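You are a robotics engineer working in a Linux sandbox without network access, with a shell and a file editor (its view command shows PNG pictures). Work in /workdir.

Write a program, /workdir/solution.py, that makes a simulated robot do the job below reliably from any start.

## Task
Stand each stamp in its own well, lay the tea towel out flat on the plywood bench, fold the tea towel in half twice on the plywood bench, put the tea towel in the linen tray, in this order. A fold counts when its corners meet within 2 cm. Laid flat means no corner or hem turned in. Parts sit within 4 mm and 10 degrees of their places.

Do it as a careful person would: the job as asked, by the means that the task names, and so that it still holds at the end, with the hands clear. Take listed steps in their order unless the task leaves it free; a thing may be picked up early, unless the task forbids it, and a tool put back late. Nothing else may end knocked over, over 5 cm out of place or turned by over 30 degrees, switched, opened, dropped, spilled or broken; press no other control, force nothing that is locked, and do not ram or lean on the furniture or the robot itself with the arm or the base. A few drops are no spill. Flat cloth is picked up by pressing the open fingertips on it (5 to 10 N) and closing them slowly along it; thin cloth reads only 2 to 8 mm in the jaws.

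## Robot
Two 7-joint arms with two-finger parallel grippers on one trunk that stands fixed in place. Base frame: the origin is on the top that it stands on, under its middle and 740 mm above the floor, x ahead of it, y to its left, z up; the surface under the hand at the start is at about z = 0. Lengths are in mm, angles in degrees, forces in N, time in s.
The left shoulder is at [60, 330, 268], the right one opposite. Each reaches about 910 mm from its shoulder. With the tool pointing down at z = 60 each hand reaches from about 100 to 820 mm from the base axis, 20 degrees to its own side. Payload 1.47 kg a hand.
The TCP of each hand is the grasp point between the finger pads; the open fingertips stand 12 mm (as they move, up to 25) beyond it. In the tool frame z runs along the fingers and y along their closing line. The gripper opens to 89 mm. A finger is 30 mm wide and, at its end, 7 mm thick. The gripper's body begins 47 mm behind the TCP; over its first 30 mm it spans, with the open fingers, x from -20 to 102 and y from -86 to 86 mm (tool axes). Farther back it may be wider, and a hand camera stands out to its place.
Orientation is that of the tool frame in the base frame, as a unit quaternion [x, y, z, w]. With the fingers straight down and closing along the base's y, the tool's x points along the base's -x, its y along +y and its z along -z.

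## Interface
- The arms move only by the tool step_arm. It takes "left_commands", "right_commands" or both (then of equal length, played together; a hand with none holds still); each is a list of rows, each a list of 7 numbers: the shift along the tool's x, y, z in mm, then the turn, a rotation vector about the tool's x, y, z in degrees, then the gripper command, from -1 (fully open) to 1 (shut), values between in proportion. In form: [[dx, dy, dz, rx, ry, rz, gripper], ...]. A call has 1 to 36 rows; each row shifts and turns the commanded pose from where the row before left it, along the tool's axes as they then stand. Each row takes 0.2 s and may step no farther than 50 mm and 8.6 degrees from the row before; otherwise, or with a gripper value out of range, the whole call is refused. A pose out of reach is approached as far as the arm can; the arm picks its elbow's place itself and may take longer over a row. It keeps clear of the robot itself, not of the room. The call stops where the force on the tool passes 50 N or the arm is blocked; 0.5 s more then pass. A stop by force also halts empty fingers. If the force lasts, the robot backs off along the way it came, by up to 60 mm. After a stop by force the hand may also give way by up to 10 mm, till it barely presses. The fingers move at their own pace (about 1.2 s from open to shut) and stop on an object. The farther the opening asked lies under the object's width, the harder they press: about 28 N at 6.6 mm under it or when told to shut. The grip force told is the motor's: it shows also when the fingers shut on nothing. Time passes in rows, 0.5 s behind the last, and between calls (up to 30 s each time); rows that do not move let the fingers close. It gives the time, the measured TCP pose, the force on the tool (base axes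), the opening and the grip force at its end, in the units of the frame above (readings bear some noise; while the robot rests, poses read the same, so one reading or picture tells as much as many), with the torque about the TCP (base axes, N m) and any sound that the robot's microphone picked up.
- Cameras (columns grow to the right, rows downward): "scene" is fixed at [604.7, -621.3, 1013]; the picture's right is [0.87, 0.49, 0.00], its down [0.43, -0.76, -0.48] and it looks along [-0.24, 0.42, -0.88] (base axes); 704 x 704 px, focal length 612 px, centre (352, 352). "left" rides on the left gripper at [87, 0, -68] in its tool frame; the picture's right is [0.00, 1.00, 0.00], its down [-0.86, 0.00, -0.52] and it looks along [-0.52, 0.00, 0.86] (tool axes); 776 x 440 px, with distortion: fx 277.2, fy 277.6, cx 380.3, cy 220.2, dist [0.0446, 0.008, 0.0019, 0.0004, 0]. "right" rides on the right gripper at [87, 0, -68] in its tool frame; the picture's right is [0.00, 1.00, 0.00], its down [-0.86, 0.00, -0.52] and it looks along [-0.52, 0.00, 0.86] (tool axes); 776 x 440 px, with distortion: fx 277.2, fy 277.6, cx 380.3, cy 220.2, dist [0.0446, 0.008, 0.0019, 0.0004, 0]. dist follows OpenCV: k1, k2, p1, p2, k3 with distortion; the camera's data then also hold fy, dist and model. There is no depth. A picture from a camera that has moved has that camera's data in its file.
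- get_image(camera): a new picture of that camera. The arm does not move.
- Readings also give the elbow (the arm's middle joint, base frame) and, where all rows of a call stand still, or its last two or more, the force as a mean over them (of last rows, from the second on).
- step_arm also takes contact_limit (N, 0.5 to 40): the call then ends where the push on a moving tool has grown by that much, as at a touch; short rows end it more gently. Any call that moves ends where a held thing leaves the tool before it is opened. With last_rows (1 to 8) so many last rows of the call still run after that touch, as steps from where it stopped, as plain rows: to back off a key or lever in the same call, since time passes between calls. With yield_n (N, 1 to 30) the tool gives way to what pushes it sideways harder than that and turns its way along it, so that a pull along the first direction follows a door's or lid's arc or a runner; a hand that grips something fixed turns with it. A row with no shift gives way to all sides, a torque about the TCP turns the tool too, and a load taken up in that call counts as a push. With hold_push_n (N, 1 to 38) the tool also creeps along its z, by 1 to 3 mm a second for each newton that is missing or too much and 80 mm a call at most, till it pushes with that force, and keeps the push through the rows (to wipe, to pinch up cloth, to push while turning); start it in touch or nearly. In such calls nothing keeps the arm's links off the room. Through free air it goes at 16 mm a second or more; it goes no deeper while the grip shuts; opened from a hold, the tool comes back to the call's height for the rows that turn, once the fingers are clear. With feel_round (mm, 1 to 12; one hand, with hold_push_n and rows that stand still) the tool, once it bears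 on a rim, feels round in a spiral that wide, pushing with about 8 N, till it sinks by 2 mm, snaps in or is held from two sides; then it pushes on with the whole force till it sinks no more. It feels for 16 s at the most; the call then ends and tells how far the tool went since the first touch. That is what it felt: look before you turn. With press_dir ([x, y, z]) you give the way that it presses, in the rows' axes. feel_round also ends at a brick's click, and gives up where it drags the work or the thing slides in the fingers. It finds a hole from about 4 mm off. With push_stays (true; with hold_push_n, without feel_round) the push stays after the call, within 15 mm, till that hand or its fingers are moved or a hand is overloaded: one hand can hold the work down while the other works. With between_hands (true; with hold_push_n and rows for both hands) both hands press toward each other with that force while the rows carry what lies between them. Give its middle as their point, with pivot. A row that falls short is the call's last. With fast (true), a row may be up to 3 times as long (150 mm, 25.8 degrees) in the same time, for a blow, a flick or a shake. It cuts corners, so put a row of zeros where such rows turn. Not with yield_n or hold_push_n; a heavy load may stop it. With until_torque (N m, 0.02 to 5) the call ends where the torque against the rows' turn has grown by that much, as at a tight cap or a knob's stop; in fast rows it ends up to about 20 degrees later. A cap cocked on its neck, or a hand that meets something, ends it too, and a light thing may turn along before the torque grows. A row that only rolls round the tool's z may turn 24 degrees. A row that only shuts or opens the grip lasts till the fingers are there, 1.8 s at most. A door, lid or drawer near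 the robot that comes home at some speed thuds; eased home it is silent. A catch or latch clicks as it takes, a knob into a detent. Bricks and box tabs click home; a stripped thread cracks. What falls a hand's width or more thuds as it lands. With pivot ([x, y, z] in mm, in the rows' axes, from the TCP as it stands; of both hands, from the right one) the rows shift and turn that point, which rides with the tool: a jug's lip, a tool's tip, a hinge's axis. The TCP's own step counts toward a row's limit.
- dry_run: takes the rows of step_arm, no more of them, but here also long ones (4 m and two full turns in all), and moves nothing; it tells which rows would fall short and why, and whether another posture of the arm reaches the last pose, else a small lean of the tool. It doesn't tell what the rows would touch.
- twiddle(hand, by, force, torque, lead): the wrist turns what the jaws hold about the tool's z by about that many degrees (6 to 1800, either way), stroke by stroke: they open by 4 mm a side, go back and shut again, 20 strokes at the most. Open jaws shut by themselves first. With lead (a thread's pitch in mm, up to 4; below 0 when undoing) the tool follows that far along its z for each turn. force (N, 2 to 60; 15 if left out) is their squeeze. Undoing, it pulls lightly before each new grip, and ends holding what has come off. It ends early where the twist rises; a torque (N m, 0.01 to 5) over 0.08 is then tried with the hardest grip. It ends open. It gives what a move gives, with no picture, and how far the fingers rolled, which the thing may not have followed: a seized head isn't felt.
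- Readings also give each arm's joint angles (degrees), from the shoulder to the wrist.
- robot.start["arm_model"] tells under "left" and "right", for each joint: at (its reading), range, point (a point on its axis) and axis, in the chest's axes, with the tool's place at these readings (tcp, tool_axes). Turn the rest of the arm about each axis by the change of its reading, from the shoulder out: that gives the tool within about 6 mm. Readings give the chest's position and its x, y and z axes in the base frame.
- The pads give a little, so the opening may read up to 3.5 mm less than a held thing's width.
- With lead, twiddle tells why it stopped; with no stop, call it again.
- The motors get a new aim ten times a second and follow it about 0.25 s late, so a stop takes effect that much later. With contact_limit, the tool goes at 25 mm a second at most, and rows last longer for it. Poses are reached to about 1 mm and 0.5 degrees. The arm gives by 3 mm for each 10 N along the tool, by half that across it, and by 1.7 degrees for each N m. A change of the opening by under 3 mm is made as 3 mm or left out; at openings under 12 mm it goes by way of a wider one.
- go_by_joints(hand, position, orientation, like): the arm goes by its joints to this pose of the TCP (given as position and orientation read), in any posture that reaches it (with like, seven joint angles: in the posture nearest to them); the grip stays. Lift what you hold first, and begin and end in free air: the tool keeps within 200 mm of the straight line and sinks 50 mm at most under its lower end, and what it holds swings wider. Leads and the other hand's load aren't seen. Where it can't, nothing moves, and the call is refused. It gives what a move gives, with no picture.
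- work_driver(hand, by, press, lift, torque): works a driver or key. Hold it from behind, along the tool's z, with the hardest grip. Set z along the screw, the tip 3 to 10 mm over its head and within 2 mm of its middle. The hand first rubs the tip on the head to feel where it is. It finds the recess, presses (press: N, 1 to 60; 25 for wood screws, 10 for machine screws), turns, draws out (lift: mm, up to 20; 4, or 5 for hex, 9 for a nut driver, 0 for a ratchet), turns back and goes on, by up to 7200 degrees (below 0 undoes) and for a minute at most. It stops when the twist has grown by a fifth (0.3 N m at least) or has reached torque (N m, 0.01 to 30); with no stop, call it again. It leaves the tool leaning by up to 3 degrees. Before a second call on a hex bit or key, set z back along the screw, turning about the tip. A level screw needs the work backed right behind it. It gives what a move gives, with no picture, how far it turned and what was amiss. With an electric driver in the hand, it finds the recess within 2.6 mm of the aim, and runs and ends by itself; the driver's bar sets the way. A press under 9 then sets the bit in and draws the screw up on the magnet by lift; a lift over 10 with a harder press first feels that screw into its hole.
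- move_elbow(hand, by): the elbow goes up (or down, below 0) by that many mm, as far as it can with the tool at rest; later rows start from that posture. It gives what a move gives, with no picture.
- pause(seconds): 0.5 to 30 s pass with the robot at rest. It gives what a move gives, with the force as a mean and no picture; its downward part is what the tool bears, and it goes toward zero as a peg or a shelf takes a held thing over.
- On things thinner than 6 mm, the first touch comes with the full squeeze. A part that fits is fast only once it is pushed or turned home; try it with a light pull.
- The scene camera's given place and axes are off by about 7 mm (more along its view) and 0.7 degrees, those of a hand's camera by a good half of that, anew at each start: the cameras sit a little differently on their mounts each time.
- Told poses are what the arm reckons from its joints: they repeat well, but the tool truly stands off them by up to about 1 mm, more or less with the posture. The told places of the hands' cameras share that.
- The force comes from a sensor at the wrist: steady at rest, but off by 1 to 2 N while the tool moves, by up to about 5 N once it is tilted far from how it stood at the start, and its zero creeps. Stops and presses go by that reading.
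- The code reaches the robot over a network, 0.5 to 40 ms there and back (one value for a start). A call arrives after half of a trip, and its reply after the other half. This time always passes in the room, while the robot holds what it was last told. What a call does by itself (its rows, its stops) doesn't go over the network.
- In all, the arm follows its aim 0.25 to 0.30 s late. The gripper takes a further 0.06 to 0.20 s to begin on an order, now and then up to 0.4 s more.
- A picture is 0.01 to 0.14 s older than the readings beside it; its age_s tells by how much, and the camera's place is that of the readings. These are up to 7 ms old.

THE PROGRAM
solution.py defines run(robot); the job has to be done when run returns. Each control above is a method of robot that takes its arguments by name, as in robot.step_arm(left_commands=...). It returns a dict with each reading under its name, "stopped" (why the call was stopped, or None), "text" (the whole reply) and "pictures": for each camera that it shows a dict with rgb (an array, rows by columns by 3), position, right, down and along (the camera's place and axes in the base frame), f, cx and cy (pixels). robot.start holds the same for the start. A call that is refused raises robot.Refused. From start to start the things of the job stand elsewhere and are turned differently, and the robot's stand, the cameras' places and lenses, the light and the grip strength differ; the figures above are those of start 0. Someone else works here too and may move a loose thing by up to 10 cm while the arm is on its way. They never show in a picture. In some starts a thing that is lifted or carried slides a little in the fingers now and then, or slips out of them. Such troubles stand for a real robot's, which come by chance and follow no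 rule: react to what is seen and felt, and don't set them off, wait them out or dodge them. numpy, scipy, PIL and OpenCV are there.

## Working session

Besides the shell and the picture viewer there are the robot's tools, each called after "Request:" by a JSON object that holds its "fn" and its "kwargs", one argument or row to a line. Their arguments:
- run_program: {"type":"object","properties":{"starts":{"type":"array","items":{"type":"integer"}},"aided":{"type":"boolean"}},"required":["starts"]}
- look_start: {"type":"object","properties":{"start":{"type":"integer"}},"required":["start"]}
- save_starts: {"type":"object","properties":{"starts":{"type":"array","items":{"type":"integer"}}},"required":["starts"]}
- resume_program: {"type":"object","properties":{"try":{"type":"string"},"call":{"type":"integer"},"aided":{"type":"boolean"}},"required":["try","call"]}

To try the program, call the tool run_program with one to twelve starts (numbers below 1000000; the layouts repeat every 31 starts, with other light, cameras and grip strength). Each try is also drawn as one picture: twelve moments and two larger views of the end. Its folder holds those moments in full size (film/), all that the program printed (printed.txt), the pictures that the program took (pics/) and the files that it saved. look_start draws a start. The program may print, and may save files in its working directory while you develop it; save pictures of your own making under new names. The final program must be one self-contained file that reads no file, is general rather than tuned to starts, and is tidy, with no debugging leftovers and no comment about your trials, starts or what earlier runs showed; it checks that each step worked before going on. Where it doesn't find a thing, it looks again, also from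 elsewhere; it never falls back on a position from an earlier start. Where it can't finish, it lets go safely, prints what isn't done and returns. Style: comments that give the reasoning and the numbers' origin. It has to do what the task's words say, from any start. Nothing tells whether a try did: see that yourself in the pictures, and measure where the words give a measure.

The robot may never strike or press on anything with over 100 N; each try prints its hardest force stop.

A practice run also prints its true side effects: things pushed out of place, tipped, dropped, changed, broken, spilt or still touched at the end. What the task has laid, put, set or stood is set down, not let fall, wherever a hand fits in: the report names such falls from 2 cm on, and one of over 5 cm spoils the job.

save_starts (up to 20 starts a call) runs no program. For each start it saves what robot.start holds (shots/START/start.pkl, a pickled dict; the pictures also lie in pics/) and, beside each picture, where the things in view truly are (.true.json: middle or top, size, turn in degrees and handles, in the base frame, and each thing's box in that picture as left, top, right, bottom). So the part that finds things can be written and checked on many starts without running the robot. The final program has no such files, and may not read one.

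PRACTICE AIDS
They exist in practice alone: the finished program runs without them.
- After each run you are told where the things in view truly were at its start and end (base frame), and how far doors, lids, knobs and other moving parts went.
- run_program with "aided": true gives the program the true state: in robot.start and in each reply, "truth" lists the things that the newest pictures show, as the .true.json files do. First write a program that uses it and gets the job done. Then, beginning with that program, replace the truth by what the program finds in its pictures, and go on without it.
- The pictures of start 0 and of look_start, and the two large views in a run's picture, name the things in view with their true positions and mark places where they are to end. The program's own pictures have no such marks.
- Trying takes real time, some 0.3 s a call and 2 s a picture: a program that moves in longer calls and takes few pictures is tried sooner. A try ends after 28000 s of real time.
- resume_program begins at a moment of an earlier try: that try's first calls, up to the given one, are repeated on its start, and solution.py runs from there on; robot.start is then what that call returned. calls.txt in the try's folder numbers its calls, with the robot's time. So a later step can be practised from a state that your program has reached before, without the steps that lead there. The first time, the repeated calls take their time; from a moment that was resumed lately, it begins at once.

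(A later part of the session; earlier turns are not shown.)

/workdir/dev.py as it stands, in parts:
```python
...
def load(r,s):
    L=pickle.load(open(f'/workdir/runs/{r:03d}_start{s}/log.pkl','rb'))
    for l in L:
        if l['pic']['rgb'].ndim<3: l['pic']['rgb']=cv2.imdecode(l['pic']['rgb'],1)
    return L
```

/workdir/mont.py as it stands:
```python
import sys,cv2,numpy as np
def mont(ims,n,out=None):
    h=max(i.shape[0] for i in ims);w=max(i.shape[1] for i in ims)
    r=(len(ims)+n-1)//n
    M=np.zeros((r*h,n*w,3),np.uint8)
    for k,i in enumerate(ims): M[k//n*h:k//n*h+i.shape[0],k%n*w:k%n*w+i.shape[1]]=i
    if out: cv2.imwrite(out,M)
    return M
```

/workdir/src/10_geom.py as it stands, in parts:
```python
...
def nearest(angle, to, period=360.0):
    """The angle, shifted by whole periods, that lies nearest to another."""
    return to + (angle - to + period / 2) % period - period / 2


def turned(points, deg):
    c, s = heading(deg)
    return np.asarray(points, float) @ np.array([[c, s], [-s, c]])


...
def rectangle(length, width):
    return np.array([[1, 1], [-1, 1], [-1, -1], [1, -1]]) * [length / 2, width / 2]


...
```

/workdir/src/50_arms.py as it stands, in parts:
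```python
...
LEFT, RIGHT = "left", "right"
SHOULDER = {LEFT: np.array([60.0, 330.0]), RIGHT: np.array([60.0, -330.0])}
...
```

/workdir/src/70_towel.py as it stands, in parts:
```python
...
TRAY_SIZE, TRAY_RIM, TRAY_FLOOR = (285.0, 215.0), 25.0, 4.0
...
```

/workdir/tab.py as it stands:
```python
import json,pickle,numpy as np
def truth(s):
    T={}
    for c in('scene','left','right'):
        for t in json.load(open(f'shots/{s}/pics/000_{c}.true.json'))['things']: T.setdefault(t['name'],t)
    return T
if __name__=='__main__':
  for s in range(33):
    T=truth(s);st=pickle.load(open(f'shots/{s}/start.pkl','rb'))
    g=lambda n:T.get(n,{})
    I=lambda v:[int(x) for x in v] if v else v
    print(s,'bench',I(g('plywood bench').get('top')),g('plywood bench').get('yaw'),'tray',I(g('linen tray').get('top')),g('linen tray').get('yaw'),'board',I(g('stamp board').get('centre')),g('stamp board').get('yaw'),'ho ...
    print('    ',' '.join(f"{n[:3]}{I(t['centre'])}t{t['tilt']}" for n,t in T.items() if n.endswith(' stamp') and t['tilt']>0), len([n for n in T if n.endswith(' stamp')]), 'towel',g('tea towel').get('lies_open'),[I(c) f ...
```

```bash
cd /workdir && cat src/80_fold.py; cat dev.py vf.py vy.py an15.py
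```

```text
# ---------------------------------------------------------------- handling the towel

SIDE = {LEFT: 1, RIGHT: -1}
PARKED = {LEFT: pose([400, 220, 300], -240, WIDE), RIGHT: pose([380, -430, 380], -200, WIDE)}
LAYER = 1.8          # thickness of the cloth
HEM_GAP = 7.0        # air between the outer finger and a hem, for errors of measuring
CORNER_INSET = 17.0  # half a finger's width, and a little more


class Cloth:
    """The hands on cloth: taking it up, leading it and letting it go."""

    def __init__(self, arms):
        self.arms, self.yaws, self.bar = arms, {}, 0.0

    @staticmethod
    def way_up(hand, start):
        """Poses that lead off the cloth, then up and away from the robot, where the elbows have room."""
        x, y, z = changed(start, back=-TIP)[:3]
        return [changed(start, up=30 * (z < 30))] + [
            tip_pose(hand, np.array([max(x, ahead), y, max(z, height)]), start[3], start[6])
            for ahead, height in ((200, 90), (360, 190))]

    def park(self, hands):
        """Out of the way; one after the other where one stands ahead of the other."""
        ways = {hand: self.way_up(hand, self.arms.pose(hand)) + [PARKED[hand]] for hand in hands
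                if np.abs(self.arms.pose(hand) - PARKED[hand]).max() > 10}
        if len(ways) > 1 and self.tips()[0, 1] - self.tips()[1, 1] > 180:
            return self.arms.go(ways)
        for hand in sorted(ways, key=lambda one: -ways[one][0][0]):
            self.arms.go({hand: ways[hand]})

    def press(self, grips):
        """Set the open fingertips on the cloth, and press with 7 N."""
        self.park([hand for hand in SHOULDER if hand not in grips or len(grips) > 1])
        for hand in sorted(grips, key=lambda one: grips[one][0]):
            self.arms.go({hand: self.way_up(hand, grips[hand])[::-1]})
        self.arms.move({hand: [changed(grip, up=2)] for hand, grip in grips.items()}, 6.0, contact_limit=5)
        self.arms.step({hand: [self.arms.pose(hand)] * 3 for hand in grips}, hold_push_n=7)
        self.yaws = {hand: grip[3] for hand, grip in grips.items()}
        self.bar = bearing(grips[LEFT] - grips[RIGHT]) if len(grips) > 1 else 0.0

    def check_hold(self, least):
        snap(self.arms, "pinched", list(self.yaws)[0])  #DBG
        say("w", *[self.arms.width(hand) for hand in self.yaws])  #DBG
        if min(self.arms.width(hand) for hand in self.yaws) < least:
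            raise Trouble("the fingers didn't get hold of the tea towel")

    def take_ridges(self, points, yaws):
        """Gather 45 mm of cloth into a ridge; that works anywhere on the towel."""
        self.press({hand: tip_pose(hand, at_height(points[hand], 0.0), yaws[hand], 45, level=True) for hand in points})
        self.arms.grip({hand: 0.0 for hand in points}, hold_push_n=7)
        self.check_hold(1.0)

    def take_edges(self, points, outward, yaws, layers):
        """Take the cloth by its very edge at these points, so that no flap is left to turn in. The inner
        finger stays where it pins the cloth, and the outer one, leaning down to the bench, sweeps the
        edge up against it."""
        bite, scoop = X["bite"][layers], X["scoop"][layers]
        opening = bite + HEM_GAP
        self.press({hand: tip_pose(hand, at_height(points[hand] + outward * (HEM_GAP - opening / 2), 0.0),
                                   yaws[hand], opening, scoop * outward, level=True) for hand in points})
        openings = [*np.linspace(opening, 0, int(opening / 4) + 1)[1:], 0, 0]
        self.arms.step({hand: [changed(self.arms.pose(hand), opening=left) - [*outward * (opening - left) / 2, 0, 0, 0, 0, 0]
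                               for left in openings] for hand in points}, hold_push_n=7)
        self.check_hold(1.0)
        return bite

    def tips(self):
        return np.array([self.arms.tip(hand)[:2] for hand in (LEFT, RIGHT)])

    def lead(self, stations, step=20.0, **options):
        """Lead two held points through stations: both places, their height and, if wanted, the hands' leans.
        The hands turn with the line between them. If one loses its hold, the other still lays its part down."""
        paths = {LEFT: [], RIGHT: []}
        for places, z, *leans in stations:
            turn = nearest(bearing(places[0] - places[1]) - self.bar, 0)
            self.bar += turn
            for i, hand in enumerate(paths):
                self.yaws[hand] += turn
                paths[hand].append(tip_pose(hand, at_height(places[i], z), self.yaws[hand], 0.0,
                                            leans[0][i] if leans else np.zeros(2)))
        if not options:
            for hand in paths:
                self.arms.raise_elbow(hand)
        ended = self.arms.move(paths, step, **options)
        if ended and not options:
            raise Trouble(ended)

    def let_go(self, outward):
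        """Open a little, brush the edge that was held outward, and draw the fingers off."""
        hands = list(self.yaws)
        snap(self.arms, "laid", hands[0])  #DBG
        self.arms.grip({hand: 26.0 for hand in hands})
        paths = {}
        for hand in hands:
            aside = self.arms.pose(hand) + [*X["sweep"] * outward, 0, 0, 0, 0, 0]
            paths[hand] = [aside, changed(aside, back=40)]
        self.arms.move(paths, 10.0)
        snap(self.arms, "open", hands[0])  #DBG
        self.yaws = {}

    def give_up_hold(self, place):
        """After a mishap: draw what is still held down onto the bench at a place, open, and rise."""
        hands = list(self.yaws)
        tips = np.array([self.arms.tip(hand) for hand in hands])
        if any(self.arms.width(hand) > 1 for hand in hands) and tips[:, 2].max() > 55:
            ends = at_height(tips[:, :2] - tips[:, :2].mean(0) + place, 25.0)
            self.arms.move({hand: [tip_pose(hand, tip + (end - tip) * share + [0, 0, up], self.arms.pose(hand)[3], 0.0)
                                   for share, up in ((0.5, 40), (1, 0))] for hand, tip, end in zip(hands, tips, ends)}, 20.0)
        if hands:
            self.arms.grip({hand: 40.0 for hand in hands})
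            self.arms.move({hand: [changed(self.arms.pose(hand), back=40)] for hand in hands}, 15.0)
        self.yaws = {}


def share_out(pair, end):
    """Which hand takes which of two points, with which yaw, so that they can go on to lie side by side
    round `end`. The cameras face away from each other, unless there is room for one between the hands."""
    span, options = np.linalg.norm(pair[0] - pair[1]), []
    for left, right in (pair, pair[::-1]):
        points, bar = {LEFT: left, RIGHT: right}, bearing(left - right)
        turn = nearest(90 - bar, 0)
        for inward in (None, LEFT, RIGHT) if span > 215 else (None,):
            cost, yaws = abs(turn) / 60 + max(abs(turn) - 125, 0) + 0.2 * bool(inward), {}
            for hand, point in points.items():
                first, last = easy_yaw(hand, point), easy_yaw(hand, end + [0, SIDE[hand] * span / 2])
                yaws[hand] = nearest(bar + 180 * ((hand == LEFT) != (hand == inward)), (first + last - turn) / 2)
                wrist = max(abs(yaws[hand] - first), abs(yaws[hand] + turn - last))
                lean = tip_pose(hand, at_height(point, 0.0), yaws[hand], 0, level=True)[4]
                cost += max(wrist - 155, 0) + wrist / 200 + abs(lean) / 8
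            options.append((cost, points, yaws))
    return min(options, key=lambda option: option[0])[1:]


def pair_at(middle, deg, span):
    return middle + np.outer([0.5, -0.5], span * heading(deg))


class TowelJob:
    """Both hands spread the towel and fold it twice, and the right one puts it in the tray."""

    def __init__(self, arms, boxes):
        self.arms, self.cloth, self.boxes = arms, Cloth(arms), boxes
        self.tray, self.front, self.tugs = None, None, 0
        self.board_side = min((middle + turned(rectangle(*size), yaw))[:, 1].min() for middle, yaw, size in boxes)

    # ---- looking

    def look_down(self, hand, point, yaw, height=480.0):
        """A picture from above a point; at 480 mm it takes in the whole towel."""
        aim = pose([0, 0, height - 90], yaw, WIDE, 16)
        aim[:2] = point - 20 * heading(yaw) - (tool_axes(aim) @ CAMERA)[:2]
        self.arms.go({hand: [aim]})
        return self.arms.look(hand)

    def look(self, point, tag, ahead=390.0, height=480.0):
        """The towel, sought round a point and then to either side of it."""
        self.cloth.park([LEFT, RIGHT])
        seen, y = None, point[1]
        for step in (-150, 300, -150, 0):
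            view = self.look_down(LEFT, np.array([ahead, np.clip(y, -230, 130)]), -270, height)
            tw(tag, mount=self.arms.mount[LEFT], top=point)  #DBG
            try:
                seen = Sighting(view, self.boxes)
            except Trouble:
                y += step
                continue
            self.front = self.front or seen.front_edge(self.boxes[0][0][0] + BOARD_SIZE[0] / 2 + 10)
            if seen.trace(self.front, self.boxes + [self.tray]).whole or abs(seen.box[0][1] - y) < 15:
                break
            y = seen.box[0][1]
        if seen is None:
            raise Trouble("the tea towel wasn't found")
        return seen

    def find_tray(self):
        self.cloth.park([LEFT, RIGHT])
        place = np.array([400.0, -400.0]) if self.tray is None else self.tray[0]
        for shift in ([0, 0], [0, -120], [60, 100]):
            box, score = spot_tray(self.look_down(RIGHT, place + shift, -90), place + shift, 160)
            t = TRUTH.get("linen tray"); note("tray", box, score, t and box[0] - (t.get("top") or t["centre"])[:2]); remember(tag="tray")  #DBG
            if score > 0.6:
                self.tray = box
                return
        raise Trouble("the linen tray wasn't found")

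    def lane(self):
        """The middle of the place for the flat towel: between board and tray, and as far ahead as the
        bench and the arms allow. The hands need room at its right hem."""
        tray_side = (self.tray[0] + turned(rectangle(*TRAY_SIZE), self.tray[1]))[:, 1].max()
        y = min(max(-40, tray_side + TOWEL[1] / 2 + 40), self.board_side - TOWEL[1] / 2 - 10)
        return np.array([min(self.front - 26, 575) - TOWEL[0] / 2, y])

    # ---- spreading

    def turn_over(self, length, span=None):
        """Lift the held end till the towel hangs free, and draw it back onto the bench over the front
        edge. A hem that would curl under catches on that edge and is stripped out flat."""
        lane, tips = self.lane(), self.cloth.tips()
        start, bar, held = tips.mean(0), self.cloth.bar, np.linalg.norm(tips[0] - tips[1])
        edge, turn, top = np.array([self.front, lane[1]]), nearest(90 - bar, 0), length + 10
        self.cloth.lead([(pair_at(start + (edge - [40, 0] - start) * way, bar + turn * turning, held), z) for way, turning, z in
                         ((0, 0, 40), (0.1, 0.3, top * 0.35), (0.3, 0.65, top * 0.7), (0.6, 0.9, top * 0.92), (1, 1, top))], 30.0)
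        if span:  # pleats between the hands are drawn out till the hem is taut
            self.cloth.lead([(pair_at(edge - [40, 0], 90, span), top)], 5.0, contact_limit=3)
            held = np.linalg.norm(np.subtract(*self.cloth.tips())) - 6
        way = length + self.front - lane[0] - TOWEL[0] / 2
        self.cloth.lead([(pair_at(edge - [back, 0], 90, held), z) for back, z in
                         ((-30, top), (-30, top - 5), (-30, top - 75), (80, top - 130), (way - 130, 70), (way - 40, 16), (way, 6))])
        self.cloth.let_go(heading(180))

    def clean_end(self, seen):
        """The two corners of the far end, and the way outward, if both lie flat; else None."""
        column = max((0, 6), key=lambda c: np.mean([*seen.places[seen.known & (abs(CELLS[:, 0] - c) < 2), 0], 0]))
        if max(seen.lack(column, row) for row in (0, 4)) > 12:
            return None
        points, ways = [], []
        for row in (0, 4):
            sheet, signs = seen.patch(column, row), np.sign(SPOTS[5 * column + row])
            u, v = (sheet.point(signs * axis) - sheet.middle for axis in np.eye(2))
            points.append(seen.corner(sheet.point(signs * TOWEL / 2), u, v) - CORNER_INSET * v)
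            ways.append(u)
        outward = turned(unit(points[0] - points[1]), 90)
        outward *= np.sign(outward @ ways[0])
        on_bench = max(point[0] for point in points) < self.front - 8
        taut = np.linalg.norm(points[0] - points[1]) > TOWEL[1] - 2 * CORNER_INSET - 25
        return (points, outward) if on_bench and taut and outward[0] > 0.5 else None

    def open_column(self, seen):
        """The two ends of a column near a short hem that lies open to view; or None."""
        shown, options = seen.shares.reshape(7, 5) > 0.5, []
        for column, inner in ((0, 1), (6, 5), (1, 2), (5, 4)):
            ends = seen.places[[5 * column, 5 * column + 4]]
            if (shown[[column, inner]][:, [0, 4]].all() and np.linalg.norm(ends[0] - ends[1]) > 175
                    and ends[:, 1].max() < self.board_side - 15):
                outward = unit(ends[0] - ends[1])
                options.append((shown[[column, inner]].sum() + ends[:, 0].mean() / 100,
                                [ends[0] + 15 * outward, ends[1] - 15 * outward], 5 * column))
        return max(options, key=lambda option: option[0], default=[None] * 3)[1:]

    def tug(self, seen):
        """Draw a corner toward where it belongs, seen from the smoothest part; that opens the pleats."""
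        sheet = find_sheet(seen.shapes, np.ones(len(CELLS), bool))
        middle, options = seen.places[seen.known].mean(0), []
        for corner in rectangle(*TOWEL):
            cell = np.where(seen.shares > 0.4, np.linalg.norm(SPOTS - corner, axis=1), np.inf).argmin()
            place = seen.places[cell]
            pull = sheet.point(SPOTS[cell]) - place if sheet else 120 * unit(place - middle)
            hidden = (seen.shares[CELLS[:, 1] == CELLS[cell, 1]] < 0.5).sum()
            options.append((min(np.linalg.norm(pull), 140) + 20 * hidden - np.linalg.norm(SPOTS[cell] - corner), place, pull))
        _, place, pull = sorted(options, key=lambda option: -option[0])[self.tugs // 2 % 4]
        self.tugs += 1
        way = unit(pull)
        end = np.clip(place + way * np.clip(np.linalg.norm(pull), 70, 140), [150, -300], [self.front - 40, self.board_side - 25])
        hand = LEFT if place[1] > -200 else RIGHT
        yaw = nearest(bearing(way) + 90, easy_yaw(hand, place), 180)
        self.cloth.take_ridges({hand: place}, {hand: yaw})
        self.arms.go({hand: [tip_pose(hand, at_height(place + (end - place) * share, z), yaw, 0)
                             for share, z in ((0, 30), (0.3, 80), (0.8, 70), (1, 14))]}, 20.0)
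        self.cloth.let_go(np.zeros(2))

    def spread(self):
        """Work on the towel till it lies flat. Returns the sighting that shows it so."""
        point = np.array([400.0, -80.0])
        for _ in range(9):
            seen = self.look(point, "S")
            lane, t = self.lane(), TRUTH.get("tea towel")
            say("flat?", round(seen.flatness(), 1), t and t["lies_open"])  #DBG
            if seen.flatness() < 12 and np.linalg.norm(seen.box[0] - lane) < 40:
                X["flips"] -= 1  #DBG
                if X["flips"] < 0:  #DBG
                    return seen
            end, (pair, cell) = self.clean_end(seen), self.open_column(seen)
            if end:
                points, yaws = share_out(end[0], lane - [TOWEL[0] / 2, 0])
                self.turn_over(TOWEL[0] - self.cloth.take_edges(points, end[1], yaws, 1))
            elif pair:
                self.cloth.take_ridges(*share_out(pair, lane - [150, 0]))
                self.turn_over(TOWEL[0] / 2 + abs(SPOTS[cell, 0]) - 15, 280)
            else:
                self.tug(seen)
                point = seen.box[0]
                continue
            point = lane
        raise Trouble("the tea towel couldn't be laid flat")

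    # ---- folding

    def fold_over(self, targets, layers, leans=np.zeros((2, 2)), aim_anew=None):
        """Carry the held edge over to two places. On a path like a roof, the part in the air hangs
        straight down, and so nothing pulls at the part that lies."""
        starts = self.cloth.tips()
        top = np.linalg.norm(targets - starts, axis=1).mean() / 2
        self.cloth.lead([(starts + (targets - starts) * share, 6 + top * z, leans * share)
                         for share, z in ((0.02, 0.1), (0.2, 0.45), (0.4, 0.85), (0.5, 0.92))], 15.0)
        targets = aim_anew(targets) if aim_anew else targets
        low = 2 * layers * LAYER + 3
        self.cloth.lead([(starts + (targets - starts) * share, low + top * z, leans * min(1, share + 0.2))
                         for share, z in ((0.6, 0.85), (0.8, 0.45), (0.96, 0.1), (1, 0))], 15.0)
        self.cloth.let_go(unit((targets - starts).mean(0)))

    def fold_once(self, seen):
        """The far hem goes onto the near one. Before that it is drawn ahead till the near hem is 265 mm
        from the robot, which gives the hands room for the second fold."""
        far, near = (np.array([seen.box_corner(ahead, left) for left in (1, -1)]) for ahead in (1, -1))
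        inward = np.outer([-1, 1], unit(far[0] - far[1])) * CORNER_INSET
        outward = turned(unit(far[0] - far[1]), -90)
        bar = bearing(far[0] - far[1])
        bite = self.cloth.take_edges(dict(zip(SIDE, far + inward)), outward,
                                     {LEFT: nearest(bar + 180, -90), RIGHT: nearest(bar, -270)}, 1)
        along = unit((far - near).mean(0))
        drag = along * max(265 - near[:, 0].mean(), 0)
        self.cloth.lead([(self.cloth.tips() + drag * share, 8) for share in (0, 1)], 12.0)

        def held_places(corners):
            return pair_at(corners.mean(0) + along * bite, bearing(corners[0] - corners[1]),
                           np.linalg.norm(np.subtract(*self.cloth.tips())))

        def aim_anew(targets):
            view = self.arms.look(LEFT)
            tw("apex", mount=self.arms.mount[LEFT], top=near.mean(0) + drag)  #DBG
            half = Sighting(view, self.boxes).trace(targets[:, 0].mean() + 130, self.boxes + [self.tray])
            corners = np.array([half.corner(corner, -along, side * turned(along, 90))
                                for corner, side in zip(near + drag, (1, -1))])
            note("apex", corners, corners - near - drag)  #DBG
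            return held_places(corners) if np.abs(corners - near - drag).max() < 25 else targets

        self.fold_over(held_places(near + drag), 1, aim_anew=aim_anew)

    def fold_again(self, seen):
        """The right side goes onto the left one. The right hand is the nearer; as it comes under the
        left forearm, it leans out of its way."""
        right, left = (np.array([seen.box_corner(ahead, side) for ahead in (1, -1)]) for side in (-1, 1))
        bar = bearing(right[0] - right[1])
        inward = np.outer([-1, 1], heading(bar)) * CORNER_INSET
        bite = self.cloth.take_edges(dict(zip(SIDE, right + inward)), heading(bar - 90),
                                     {LEFT: nearest(bar + 180, -180), RIGHT: nearest(bar, 0)}, 2)
        across = unit((left - right).mean(0))
        targets = pair_at(left.mean(0) - across * bite, bearing(left[0] - left[1]),
                          np.linalg.norm(np.subtract(*self.cloth.tips())))
        self.fold_over(targets, 2, np.array([[8.0, 0.0], [-6.0, -18.0]]))

    def put_in_tray(self, seen):
        """Take the packet by the middle of a folded edge, and lay it into the tray."""
        middle, yaw, size = seen.box
        way = -90 if X["carry"] == "spine" else 0
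        outward, depth = heading(yaw + way), size[1 if way else 0]
        edge = middle + outward * (seen.reach(middle + outward * (depth / 2 - 20), outward, 20) + depth / 2 - 20)
        hold = nearest(yaw + way - 90, -150)
        bite = self.cloth.take_edges({RIGHT: edge}, outward, {RIGHT: hold}, 4)
        start, ahead, top = self.arms.tip(RIGHT)[:2], heading(self.tray[1] + way), depth - bite + TRAY_RIM + 20
        end, turn = self.tray[0] + ahead * (depth / 2 - bite), self.tray[1] - yaw
        hang = end - ahead * (depth - bite + 35)

        def lead(stations):
            self.arms.go({RIGHT: [tip_pose(RIGHT, at_height(place, z), hold + turn * share, 0) for place, z, share in stations]}, 15.0)

        lead([(start, 30, 0), (start - outward * depth * 0.3, top * 0.6, 0), (start - outward * depth * 0.5, top, 0), (hang, top, 1)])
        snap(self.arms, "hang", "scene")  #DBG
        lead([(hang, top - 25, 1), (hang + ahead * 30, top - 45, 1), (end - ahead * 12, 30, 1), (end, TRAY_FLOOR + 4 * LAYER + 4, 1)])
        self.cloth.let_go(np.zeros(2))

    def run(self):
        self.find_tray()
        stage = 0
        for _ in range(6):
            try:
                if stage == 0:
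                    seen = self.spread()
                    self.fold_once(seen)
                    stage = 1
                if stage == 1:
                    seen = self.look(self.lane(), "F1")
                    say("F1", np.int32(seen.box[2]), gaps())  #DBG
                    self.fold_again(seen)
                    stage = 2
                seen = self.look(self.lane(), "F2")
                say("F2", np.int32(seen.box[2]), gaps())  #DBG
                self.put_in_tray(seen)
                self.cloth.park([LEFT, RIGHT])  #DBG
                self.look_down(RIGHT, self.tray[0], -90); tw("T", top=self.tray[0]); say("T", gaps())  #DBG
                return
            except Trouble as trouble:
                say("TROUBLE", str(trouble)[:90]); snap(self.arms, "trouble", "scene")  #DBG
                self.cloth.give_up_hold(self.lane() - [120, 0])
import glob,pickle,time,json,os,sys
from mont import mont
for _f in sorted(glob.glob('/workdir/src/[0-8]*.py')): exec(compile(open(_f).read(),_f,'exec'),globals())
np.set_printoptions(precision=2,suppress=True,linewidth=200)
from tab import truth
S8=[2,3,4,6,8,9,18,20,25,28]
def log(s,r=8): return pickle.load(open(f'/workdir/runs/{r:03d}_start{s}/log.pkl','rb'))

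def load(r,s):
    L=pickle.load(open(f'/workdir/runs/{r:03d}_start{s}/log.pkl','rb'))
    for l in L:
        if l['pic']['rgb'].ndim<3: l['pic']['rgb']=cv2.imdecode(l['pic']['rgb'],1)
    return L
# vf.py RUN starts ncols fromTag tag+cam... : whole pictures
from dev import *
r=int(sys.argv[1]);n=int(sys.argv[3]);tags=sys.argv[4:];ims=[]
for s in sys.argv[2].split(','):
    L=load(r,int(s));i=[k for k,l in enumerate(L) if l.get('tag')==tags[0]];i=i[-1] if tags[0] in('S','F1','F2') else i[0]
    for t in tags[1:]:
        for l in L[i:]:
            if l.get('tag') and l['tag']+l['cam'][0]==t:
                im=l['pic']['rgb'][...,::-1]
                im=im[130:500,200:700] if l['cam']=='scene' else im[:,90:686]
                im=cv2.resize(np.ascontiguousarray(im),(1800//n,1330//n),interpolation=cv2.INTER_AREA)
                cv2.putText(im,s+' '+l['tag'],(3,14),0,.5,(255,0,0));ims.append(im);break
        else: ims.append(np.zeros((1330//n,1800//n,3),np.uint8))
mont(ims,n,'v/a.jpg')
# first try only
from dev import *
r=int(sys.argv[1]);n=int(sys.argv[3]);tags=sys.argv[4:];ims=[]
for s in sys.argv[2].split(','):
    L=load(r,int(s));i=[k for k,l in enumerate(L) if l.get('tag')==tags[0]][-1]
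    for t in tags[1:]:
        for l in L[i:]:
            if l.get('tag') and l['tag']+l['cam'][0]==t:
                im=np.ascontiguousarray(l['pic']['rgb'][...,::-1][150:420,230:530]);im=cv2.resize(im,(1600//n,1440//n),interpolation=cv2.INTER_AREA)
                cv2.putText(im,s+' '+l['tag'],(3,14),0,.5,(255,0,0));ims.append(im);break
mont(ims,n,'v/a.jpg')
import re,sys,numpy as np,glob
r=int(sys.argv[1])
f=lambda a,n=26:str(np.int32(np.round(a)).tolist()).replace(' ','').ljust(n)
for d in sorted(glob.glob(f'runs/{r:03d}_*'),key=lambda d:int(d.split('start')[1])):
    N=open(d+'/notes.txt').read()
    if 'EXP T ' not in N or (len(sys.argv)>2 and d.split('start')[1] not in sys.argv[2].split(',')): continue
    M=N[N.rindex('EXP grip F2'):];T=[(t,np.array(eval(c))) for t,c in re.findall(r'TRUTH (\w+) \([\d.]+, [\d.]+, (\[\[.*?\]\])',M)]
    c=T[0][1];held=np.argsort(c[:,1])[:2];low=np.argsort(c[:,1])[2:];print(d.split('start')[1]);last=None;p0=None
    for k,c in T:
        if k in('pinched','held','under') and p0 is None or last is not None and (c==last).all(): continue
        last=c;m=c[low].mean(0)*[1,1,0]
        if k=='apex': p0=m
        if k=='pushed': print('   ',k.ljust(7),'low',f(c[low]));continue
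        print('   ',k.ljust(7),'held',f(c[held]-m),'low',f(c[low]-m),f(m-p0))
```

```bash
cd /workdir && python an15.py 25; cat runs/025_start0/notes.txt | grep -E "EXP" | tail -30
```

```text
0
    pushed  low [[602,126,11],[608,127,1]]
    apex    held [[0,-162,146],[10,-155,135]] low [[0,-3,12],[0,3,0]]        [0,0,0]                   
    laid    held [[-8,-25,36],[4,-27,25]]   low [[0,-2,8],[0,2,0]]         [0,12,0]                  
    laid    held [[-8,-25,37],[4,-27,25]]   low [[0,-2,8],[0,2,0]]         [0,12,0]                  
    open    held [[-4,-6,14],[15,7,2]]      low [[0,-2,2],[0,2,0]]         [5,10,0]                  
    pinched held [[-8,-12,14],[12,2,3]]     low [[0,-2,2],[0,2,0]]         [4,4,0]                   
    hang    held [[4,-16,35],[15,0,16]]     low [[1,-4,9],[-1,4,1]]        [-160,-382,0]             
    laid    held [[16,-24,15],[22,-1,8]]    low [[6,-5,8],[-6,5,5]]        [-156,-455,0]             
    open    held [[16,-24,16],[23,-1,8]]    low [[6,-5,8],[-6,5,5]]        [-155,-455,0]             
1
    pushed  low [[655,109,3],[648,110,1]] 
    apex    held [[8,-163,144],[4,-162,142]] low [[4,0,3],[-4,0,1]]         [0,0,0]                   
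    laid    held [[0,-27,34],[-2,-27,29]]   low [[4,1,1],[-4,-1,1]]        [-3,10,0]                 
    open    held [[-5,-7,17],[-1,-3,10]]    low [[5,0,4],[-5,0,1]]         [2,12,0]                  
    pinched held [[-8,-18,15],[-1,-4,12]]   low [[6,0,4],[-6,0,1]]         [4,-2,0]                  
    hang    held [[-2,-18,39],[0,1,25]]     low [[6,1,12],[-6,-1,3]]       [-138,-301,0]             
    laid    held [[16,-26,19],[6,-7,16]]    low [[9,2,7],[-9,-2,5]]        [-138,-370,0]             
    open    held [[18,-28,19],[6,-8,16]]    low [[8,2,7],[-8,-2,5]]        [-138,-370,0]             
5
    pushed  low [[615,57,-7],[607,58,8]]  
    apex    held [[9,-156,135],[-21,-156,65]] low [[2,0,-12],[-2,0,8]]       [0,0,0]                   
    apex    held [[9,-156,135],[-22,-158,60]] low [[2,0,-12],[-2,0,8]]       [0,0,0]                   
    laid    held [[8,-17,22],[-31,-96,14]]  low [[1,-1,-12],[-1,1,8]]      [0,0,0]                   
    open    held [[8,-10,9],[-33,-104,12]]  low [[0,-4,-11],[0,4,4]]       [2,4,0]                   
    pinched held [[4,-10,7],[-40,-107,18]]  low [[0,-3,-12],[0,3,3]]       [4,-8,0]                  
    hang    held [[-8,-14,14],[-66,-82,42]] low [[2,-2,1],[-2,2,4]]        [-78,-322,0]              
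    laid    held [[-3,-21,10],[-60,-99,20]] low [[2,1,5],[-2,-1,11]]       [-109,-424,0]             
    open    held [[-3,-23,15],[-58,-100,20]] low [[2,1,5],[-2,-1,11]]       [-109,-424,0]             
26
    pushed  low [[594,53,1],[602,55,1]]   
    apex    held [[12,-165,146],[8,-163,142]] low [[-5,-1,1],[5,1,1]]        [0,0,0]                   
    laid    held [[2,-20,33],[-2,-22,27]]   low [[-6,-2,1],[6,2,2]]        [0,6,0]                   
    laid    held [[2,-20,34],[-2,-22,27]]   low [[-6,-2,1],[6,2,2]]        [0,6,0]                   
    open    held [[4,-10,12],[-4,-4,8]]     low [[-8,-2,1],[8,2,5]]        [2,18,0]                  
    pinched held [[0,-17,10],[-4,-3,8]]     low [[-8,-1,1],[8,1,4]]        [6,4,0]                   
    hang    held [[2,-18,32],[-4,2,16]]     low [[-10,0,1],[10,0,6]]       [-140,-340,0]             
    laid    held [[14,-30,13],[0,-7,13]]    low [[-12,1,5],[12,-1,6]]      [-154,-409,0]             
    open    held [[16,-32,12],[0,-8,13]]    low [[-12,0,5],[12,0,6]]       [-154,-408,0]             
32
    pushed  low [[654,113,2],[647,119,1]] 
    apex    held [[5,-167,140],[-10,-164,50]] low [[3,-2,2],[-3,2,1]]        [0,0,0]                   
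    apex    held [[5,-167,140],[-11,-165,48]] low [[3,-2,2],[-3,2,1]]        [0,0,0]                   
    apex    held [[5,-167,140],[-11,-165,47]] low [[3,-2,2],[-3,2,1]]        [0,0,0]                   
    laid    held [[-2,-28,38],[-22,-102,14]] low [[5,-2,4],[-5,2,1]]        [1,2,0]                   
    open    held [[2,-16,11],[-34,-102,15]] low [[6,-2,4],[-6,2,1]]        [6,0,0]                   
    pinched held [[4,-31,9],[-36,-102,13]]  low [[6,-4,2],[-6,4,1]]        [8,-14,0]                 
    hang    held [[15,-42,31],[-15,-100,30]] low [[8,-6,5],[-8,6,1]]        [-143,-290,0]             
    laid    held [[43,-34,12],[47,-99,12]]  low [[12,-1,6],[-12,1,5]]      [-156,-356,0]             
    open    held [[47,-37,9],[48,-102,14]]  low [[12,-1,5],[-12,1,5]]      [-156,-355,0]             
36
    pushed  low [[599,79,1],[587,79,1]]   
    apex    held [[26,-166,148],[-92,-92,24]] low [[6,0,1],[-6,0,1]]         [0,0,0]                   
    apex    held [[26,-166,148],[-90,-90,25]] low [[6,0,1],[-6,0,1]]         [0,0,0]                   
    apex    held [[26,-166,148],[-88,-90,25]] low [[6,0,1],[-6,0,1]]         [0,0,0]                   
    laid    held [[14,-18,47],[-103,-74,3]] low [[7,0,1],[-7,0,1]]         [0,1,0]                   
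    open    held [[16,-8,4],[-104,-74,3]]   low [[8,0,1],[-8,0,1]]         [1,0,0]                   
    pinched held [[0,-9,23],[-106,-66,3]]   low [[8,-2,1],[-8,2,1]]        [9,-18,0]                 
    hang    held [[-14,-8,30],[-128,-28,29]] low [[8,-5,4],[-8,5,1]]        [-71,-380,0]              
    laid    held [[-12,-21,20],[-126,-53,8]] low [[10,-5,7],[-10,5,5]]      [-100,-466,0]             
    open    held [[-12,-24,21],[-126,-54,8]] low [[10,-4,7],[-10,4,5]]      [-100,-459,0]             
49
    pushed  low [[552,132,7],[552,134,1]] 
    apex    held [[-2,-170,145],[18,-166,140]] low [[0,-2,7],[0,2,1]]         [0,0,0]                   
    laid    held [[-10,-26,49],[10,-26,44]] low [[0,-1,7],[0,1,1]]         [0,0,0]                   
    laid    held [[-10,-26,48],[10,-26,43]] low [[0,-1,7],[0,1,1]]         [0,0,0]                   
    open    held [[0,-15,18],[22,-9,-3]]    low [[0,-1,5],[0,1,1]]         [1,0,0]                   
    pinched held [[-4,-16,18],[22,-10,-1]]  low [[0,0,5],[0,0,1]]          [0,-10,0]                 
    hang    held [[0,-16,35],[26,-14,14]]   low [[2,-7,6],[-2,7,1]]        [-150,-344,0]             
    laid    held [[10,-26,21],[32,-8,7]]    low [[6,-6,11],[-6,6,5]]       [-156,-415,0]             
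    open    held [[10,-26,21],[34,-6,9]]    low [[6,-6,11],[-6,6,5]]       [-156,-415,0]             
57
    pushed  low [[598,56,3],[593,58,1]]   
    apex    held [[8,-172,144],[16,-172,142]] low [[2,0,1],[-2,0,1]]         [0,0,0]                   
    laid    held [[-5,-28,40],[4,-28,41]]   low [[4,0,5],[-4,0,1]]         [0,5,0]                   
    laid    held [[-5,-28,41],[4,-28,41]]   low [[4,0,5],[-4,0,1]]         [0,5,0]                   
    open    held [[-6,0,9],[1,-10,15]]      low [[6,0,6],[-6,0,1]]         [2,4,0]                   
    pinched held [[-7,-2,9],[2,-20,16]]     low [[6,0,7],[-6,0,1]]         [4,-8,0]                  
    hang    held [[-6,-6,24],[-2,-27,14]]   low [[6,-5,15],[-6,5,18]]      [-132,-384,0]             
    laid    held [[-6,-6,12],[10,-22,17]]   low [[8,-2,10],[-8,2,5]]       [-153,-430,0]             
    open    held [[-6,-6,12],[10,-22,17]]   low [[8,-2,9],[-8,2,5]]        [-151,-428,0]             
    T       held [[-6,-6,12],[10,-24,17]]   low [[8,-2,10],[-8,2,5]]       [-151,-428,0]             
EXP seen inf (0.41, [102, 108, 278, 264, 305, 274]) (1, 90) [359.5 -60. ] 604.5
EXP dirty 5
EXP grip dirty [6.5, 2.9]
EXP laid [2.9, 2.3] [[256, 68, 6], [256, -189, 6]]
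EXP seen inf (0.8, [245, 327, 295, 313, 406, 424]) (1, 0) [359.5 -60. ] 604.5
EXP grip clean [2.3, 2.3]
EXP laid [2.3, 2.3] [[168, 71, 5], [168, -191, 6]]
EXP seen 1.0 (1.0, [427, 423, 305, 310, 539, 510]) (-1, 176) [359.5 -60. ] 604.5
EXP flat [427, 423, 305, 310, 539, 510] [ 1 15 17  6]
EXP far [[569.4435252303276, 63.2155231352763], [556.1929728115313, -249.94491894048934]]
EXP grip F1 [2.3, 3.2] (36, 0, 8)
EXP aim [[561.1318075047211, 100.3226458334216], [562.8696717396317, -170.78417481262446]]
EXP laid [2.3, 2.9] [[560, 100, 5], [562, -170, 5]]
EXP F1 [204 333] [2, 13]
EXP level [(19.0, np.float64(7.2), -0.3)] [array([-0.2, -0.1, -0.3])]
EXP shut [30.8] [(24.8, np.float64(6.9), 3.8)] 
EXP shut [18.0] [(21.5, np.float64(7.1), 2.5)] 
EXP shut [11.5] [(17.9, np.float64(8.1), 2.4)] 
EXP grip F2 [11.5] (44, 0.5)
EXP pushed 10.3 [[11, -2], [17, 2]] [ -9 -15] 92.6 [9, 11]
EXP touch 16.148613096538384 stopped in row 6 (right hand): the force on the tool changed by as much as was asked; the commanded pose now lies on the row's line, as far along as the tool got [ 0.9  1.3 -0.6]
EXP face (50, 17, 30) 3.2 11.5 [[-8, 0, -24], [1, 0, -12]] 19.1
EXP apex 2.9 [[-9, 0, -23], [1, 0, -10]]
EXP lean [array([-350.7,    2.4,  -19.8]), array([-176.2,    8.9,   13.8])]
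EXP laid [11.5, 2.9] [[442, 84, 12], [613, 103, 14]]
EXP F2 [205 163] [25, 4, 17, 16, 15, 13]
EXP grip T [6.8]
EXP laid [3.2] [[406, -487, 13]]
EXP T [25, 15, 17, 38, 29, 22]
```

```bash
cd /workdir && ls runs/025_start0 runs/025_start0/film | head -40; python vf.py 25 0,1,5,18 4 F1 F2l hangs laidr Tr; python -c "
from dev import *
L=load(25,0);print([(l.get('tag'),l['cam']) for l in L])"
```

```text
runs/025_start0:
calls.txt
film
film.png
log.pkl
notes.txt
pics
printed.txt
solution.py

runs/025_start0/film:
00_0s.png
01_26s.png
02_57s.png
03_72s.png
04_93s.png
05_114s.png
06_150s.png
07_181s.png
08_214s.png
09_228s.png
10_282s.png
11_299s.png
[(None, 'left'), (None, 'left'), (None, 'left'), (None, 'left'), (None, 'left'), ('tray', 'right'), ('S', 'left'), ('pinched', 'right'), ('laid', 'left'), ('open', 'left'), ('S', 'left'), ('pinched', 'right'), ('laid', 'left'), ('open', 'left'), ('S', 'left'), ('pinched', 'left'), ('apex', 'left'), ('apex', 'right'), ('laid', 'left'), ('laid', 'right'), ('open', 'left'), ('F1', 'left'), ('pinched', 'left'), ('pushed', 'right'), ('pushed', 'scene'), ('under', 'right'), ('held', 'right'), ('held', 'scene'), ('apex', 'left'), ('apex', 'right'), ('apex', 'scene'), ('laid', 'left'), ('laid', 'right'), ('open', 'left'), ('open', 'right'), ('F2', 'left'), ('pinched', 'right'), ('hang', 'scene'), ('laid', 'right'), ('open', 'right'), ('T', 'right')]
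```

View /workdir/v/a.jpg

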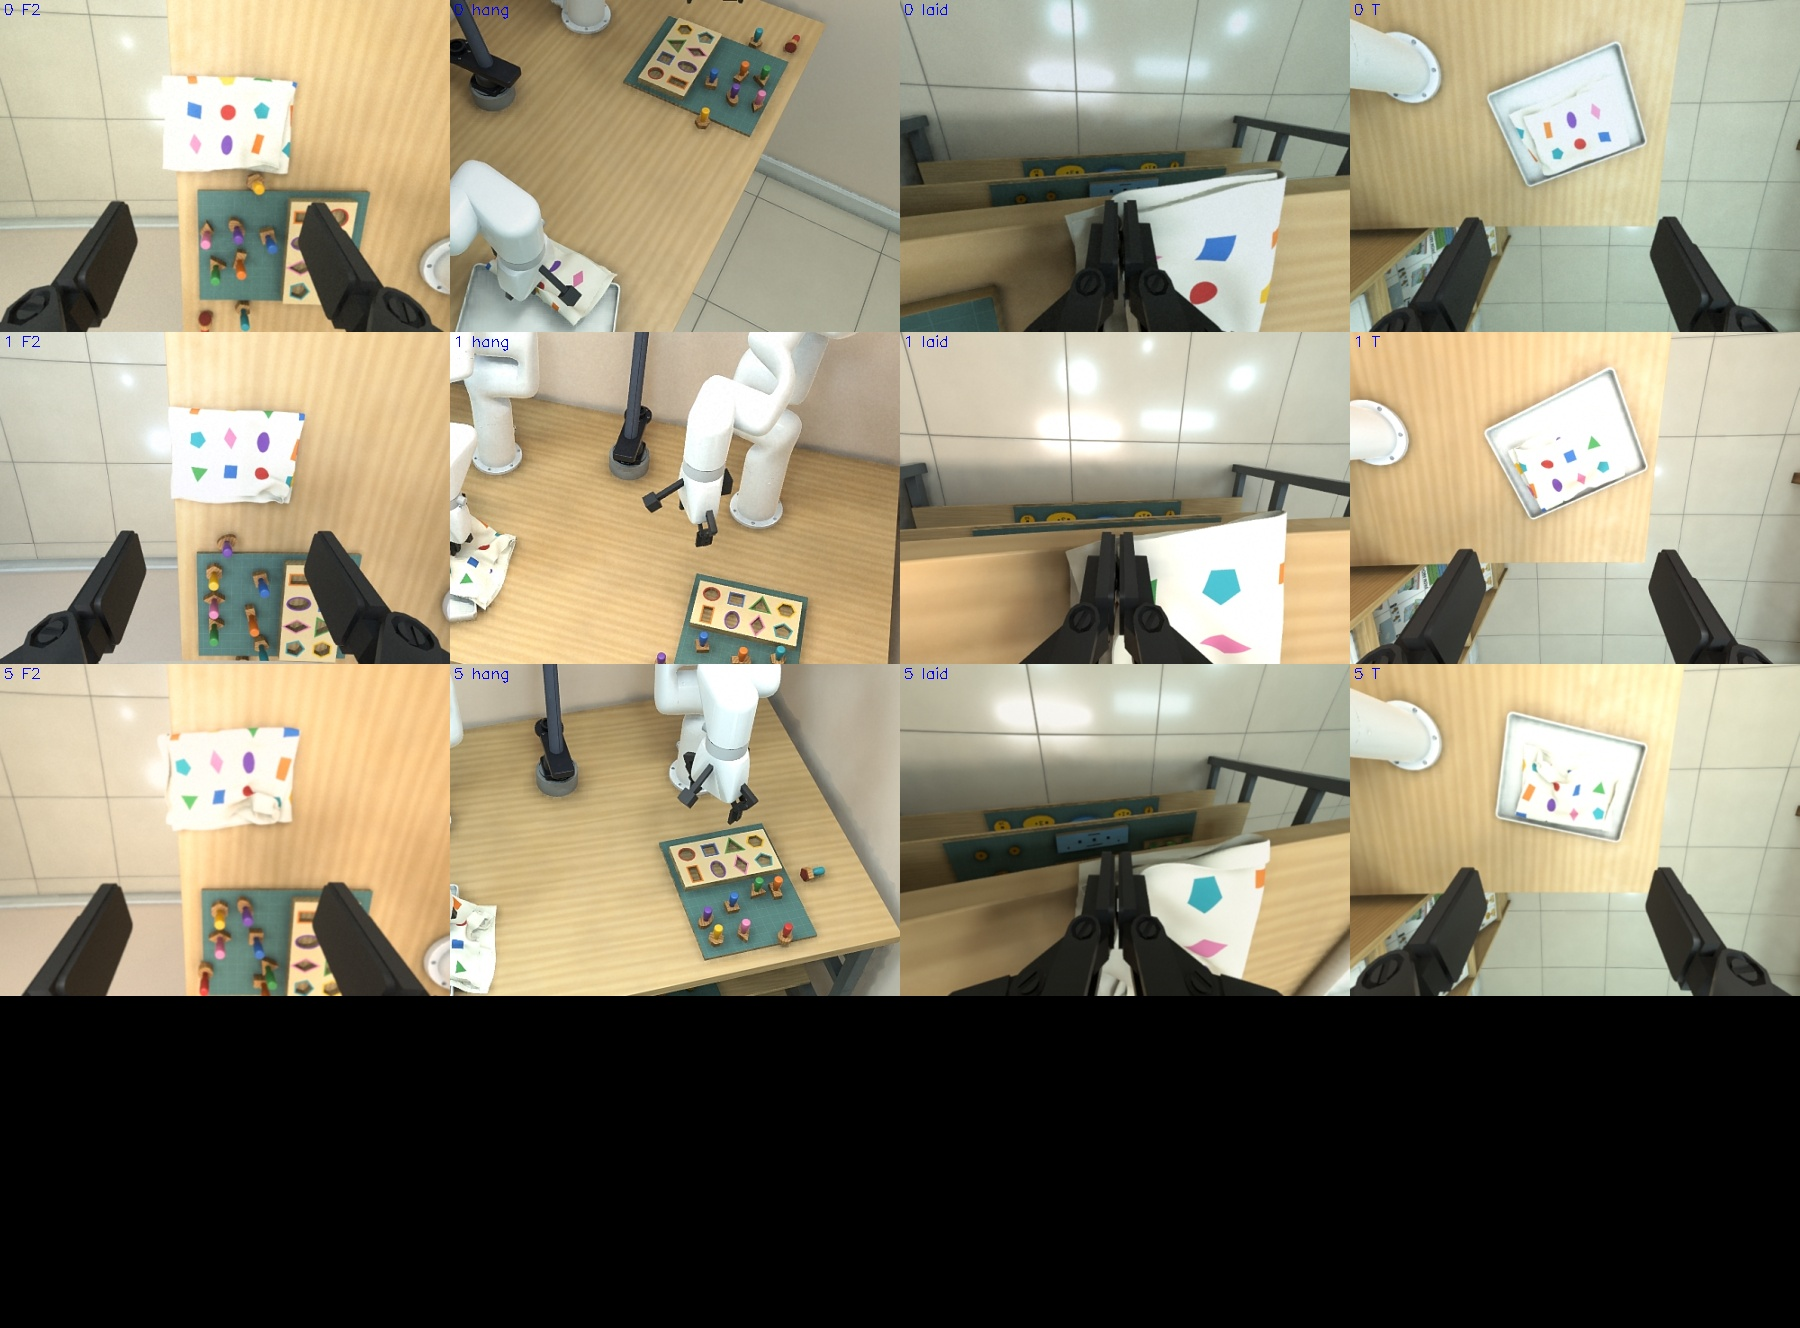

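```bash
cd /workdir && cat tab.py | head -20; cat > t10.py <<'E'
from dev import *
for s in range(31):
    T={}
    for f in glob.glob(f'shots/{s}/pics/*.true.json')+glob.glob(f'shots/{s}/*.true.json'):
        J=json.load(open(f))
        J=J if isinstance(J,list) else J.get('things',J)
        for t in J: T[t['name']]=t
    if s==0: print(list(T))
    t=T.get('linen tray');b=[v for k,v in T.items() if 'board' in k or 'mat' in k]
    if not t: print(s,'no tray');continue
    c=np.array((t.get('top') or t['centre'])[:2]);y=nearest(t['yaw'],0,180)
    b=np.array((b[0].get('top') or b[0]['centre'])[:2]) if b else np.zeros(2)
    P=[c+turned(p,y) for p in ([105,65],[-105,65])]
    print(s,np.int32(c),int(y),'board',np.int32(b),'L far/near',[int(np.linalg.norm(p-SHOULDER[LEFT])) for p in P])
E
python t10.py
```

```text
import json,pickle,numpy as np
def truth(s):
    T={}
    for c in('scene','left','right'):
        for t in json.load(open(f'shots/{s}/pics/000_{c}.true.json'))['things']: T.setdefault(t['name'],t)
    return T
if __name__=='__main__':
  for s in range(33):
    T=truth(s);st=pickle.load(open(f'shots/{s}/start.pkl','rb'))
    g=lambda n:T.get(n,{})
    I=lambda v:[int(x) for x in v] if v else v
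    print(s,'bench',I(g('plywood bench').get('top')),g('plywood bench').get('yaw'),'tray',I(g('linen tray').get('top')),g('linen tray').get('yaw'),'board',I(g('stamp board').get('centre')),g('stamp board').get('yaw'),'holder',I(g('stamp holder').get('centre')),g('stamp holder').get('yaw'),'cam',I(list(st['pictures']['scene']['position'])),int(st['pictures']['scene']['f']))
    print('    ',' '.join(f"{n[:3]}{I(t['centre'])}t{t['tilt']}" for n,t in T.items() if n.endswith(' stamp') and t['tilt']>0), len([n for n in T if n.endswith(' stamp')]), 'towel',g('tea towel').get('lies_open'),[I(c) for c in g('tea towel').get('own_corners')])
['round stamp', 'square stamp', 'triangle stamp', 'hexagon stamp', 'oblong stamp', 'oval stamp', 'diamond stamp', 'pentagon stamp', 'tea towel', 'plywood bench', 'linen tray', 'stamp board', 'stamp holder']
0 [ 386 -426] -69 board [406 305] L far/near [932, 724]
1 [ 459 -359] -65 board [456 355] L far/near [908, 701]
2 [ 420 -326] 81 board [406 305] L far/near [625, 799]
3 [ 370 -462] 81 board [406 205] L far/near [727, 914]
4 [ 439 -366] 86 board [456 255] L far/near [669, 853]
5 [ 386 -414] 78 board [406 305] L far/near [689, 867]
6 [ 335 -369] 84 board [356 255] L far/near [628, 821]
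7 [ 483 -491] -85 board [456 205] L far/near [1045, 856]
8 [ 418 -377] 67 board [456 255] L far/near [676, 819]
9 [ 469 -347] -82 board [456 255] L far/near [913, 726]
10 [ 375 -453] -67 board [406 205] L far/near [950, 740]
11 [ 411 -422] -78 board [456 255] L far/near [947, 747]
12 [ 301 -426] -63 board [356 255] L far/near [890, 680]
13 [ 428 -390] -76 board [456 255] L far/near [926, 726]
14 [ 456 -316] -86 board [456 305] L far/near [880, 702]
15 [ 441 -463] -74 board [456 255] L far/near [995, 791]
16 [ 458 -445] -76 board [456 255] L far/near [989, 788]
17 [ 437 -484] 89 board [456 205] L far/near [774, 968]
18 [ 315 -377] -79 board [356 355] L far/near [866, 662]
19 [ 395 -401] -68 board [406 305] L far/near [913, 705]
20 [ 418 -323] 75 board [456 255] L far/near [624, 784]
21 [ 416 -408] 78 board [456 255] L far/near [696, 870]
22 [ 410 -373] 80 board [456 355] L far/near [662, 838]
23 [ 358 -465] -88 board [406 205] L far/near [969, 775]
24 [ 419 -474] -59 board [456 255] L far/near [979, 770]
25 [ 397 -365] 81 board [406 205] L far/near [649, 829]
26 [ 357 -434] -83 board [406 305] L far/near [938, 739]
27 [ 445 -329] 66 board [456 355] L far/near [650, 781]
28 [ 372 -340] -65 board [406 255] L far/near [846, 637]
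29 [ 408 -337] -67 board [406 305] L far/near [864, 656]
30 [ 447 -416] -79 board [456 305] L far/near [960, 763]
```

```bash
cd /workdir && cat > t10.py <<'E'
from dev import *
for s in range(31):
    T=truth(s);t=T.get('linen tray');b=np.array(T['stamp board']['centre'][:2])
    c=np.array((t.get('top') or t['centre'])[:2]);y=nearest(t['yaw']+90,0,180)
    P=[c+turned(p,y) for p in ([95,65],[-105,65])]
    side=(c+turned(rectangle(*TRAY_SIZE),y))
    print(s,np.int32(c),int(y),'board',np.int32(b),'L far/near',[int(np.linalg.norm(p-SHOULDER[LEFT])) for p in P],'tray left',int(side[:,1].max()),'tray front gap',int(b[0]+199-side[:,0].max()),'lane',int(b[1]-125-side[:,1].max()))
E
python t10.py
```

```text
0 [ 386 -426] 21 board [406 305] L far/near [768, 760] tray left -274 tray front gap 47 lane 454
1 [ 459 -359] 25 board [456 355] L far/near [746, 728] tray left -201 tray front gap 21 lane 431
2 [ 420 -326] -9 board [406 305] L far/near [763, 634] tray left -197 tray front gap 27 lane 377
3 [ 370 -462] -9 board [406 205] L far/near [850, 743] tray left -333 tray front gap 77 lane 413
4 [ 439 -366] -4 board [456 255] L far/near [797, 683] tray left -248 tray front gap 66 lane 378
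5 [ 386 -414] -12 board [406 305] L far/near [822, 699] tray left -279 tray front gap 57 lane 459
6 [ 335 -369] -6 board [356 255] L far/near [746, 648] tray left -247 tray front gap 67 lane 377
7 [ 483 -491] 5 board [456 205] L far/near [906, 826] tray left -371 tray front gap 20 lane 451
8 [ 418 -377] -23 board [456 255] L far/near [830, 670] tray left -222 tray front gap 63 lane 352
9 [ 469 -347] 8 board [456 255] L far/near [776, 693] tray left -220 tray front gap 29 lane 350
10 [ 375 -453] 23 board [406 205] L far/near [782, 788] tray left -298 tray front gap 56 lane 378
11 [ 411 -422] 12 board [456 255] L far/near [795, 748] tray left -287 tray front gap 82 lane 417
12 [ 301 -426] 27 board [356 255] L far/near [718, 755] tray left -265 tray front gap 78 lane 395
13 [ 428 -390] 14 board [456 255] L far/near [774, 726] tray left -251 tray front gap 62 lane 381
14 [ 456 -316] 4 board [456 305] L far/near [752, 654] tray left -198 tray front gap 49 lane 378
15 [ 441 -463] 16 board [456 255] L far/near [838, 803] tray left -320 tray front gap 47 lane 450
16 [ 458 -445] 14 board [456 255] L far/near [836, 788] tray left -306 tray front gap 32 lane 436
17 [ 437 -484] -1 board [456 205] L far/near [887, 795] tray left -374 tray front gap 73 lane 454
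18 [ 315 -377] 11 board [356 355] L far/near [709, 677] tray left -244 tray front gap 79 lane 474
19 [ 395 -401] 22 board [406 305] L far/near [749, 741] tray left -247 tray front gap 37 lane 427
20 [ 418 -323] -15 board [456 255] L far/near [771, 625] tray left -182 tray front gap 71 lane 312
21 [ 416 -408] -12 board [456 255] L far/near [834, 705] tray left -273 tray front gap 77 lane 403
22 [ 410 -373] -10 board [456 355] L far/near [797, 672] tray left -242 tray front gap 85 lane 472
23 [ 358 -465] 2 board [406 205] L far/near [825, 758] tray left -352 tray front gap 100 lane 432
24 [ 419 -474] 31 board [456 255] L far/near [809, 836] tray left -308 tray front gap 58 lane 438
25 [ 397 -365] -9 board [406 205] L far/near [781, 660] tray left -236 tray front gap 50 lane 316
26 [ 357 -434] 7 board [406 305] L far/near [787, 735] tray left -309 tray front gap 93 lane 489
27 [ 445 -329] -24 board [456 355] L far/near [809, 640] tray left -172 tray front gap 36 lane 402
28 [ 372 -340] 25 board [406 255] L far/near [680, 682] tray left -182 tray front gap 58 lane 312
29 [ 408 -337] 23 board [406 305] L far/near [702, 686] tray left -182 tray front gap 23 lane 362
30 [ 447 -416] 11 board [456 305] L far/near [812, 752] tray left -283 tray front gap 47 lane 463
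```

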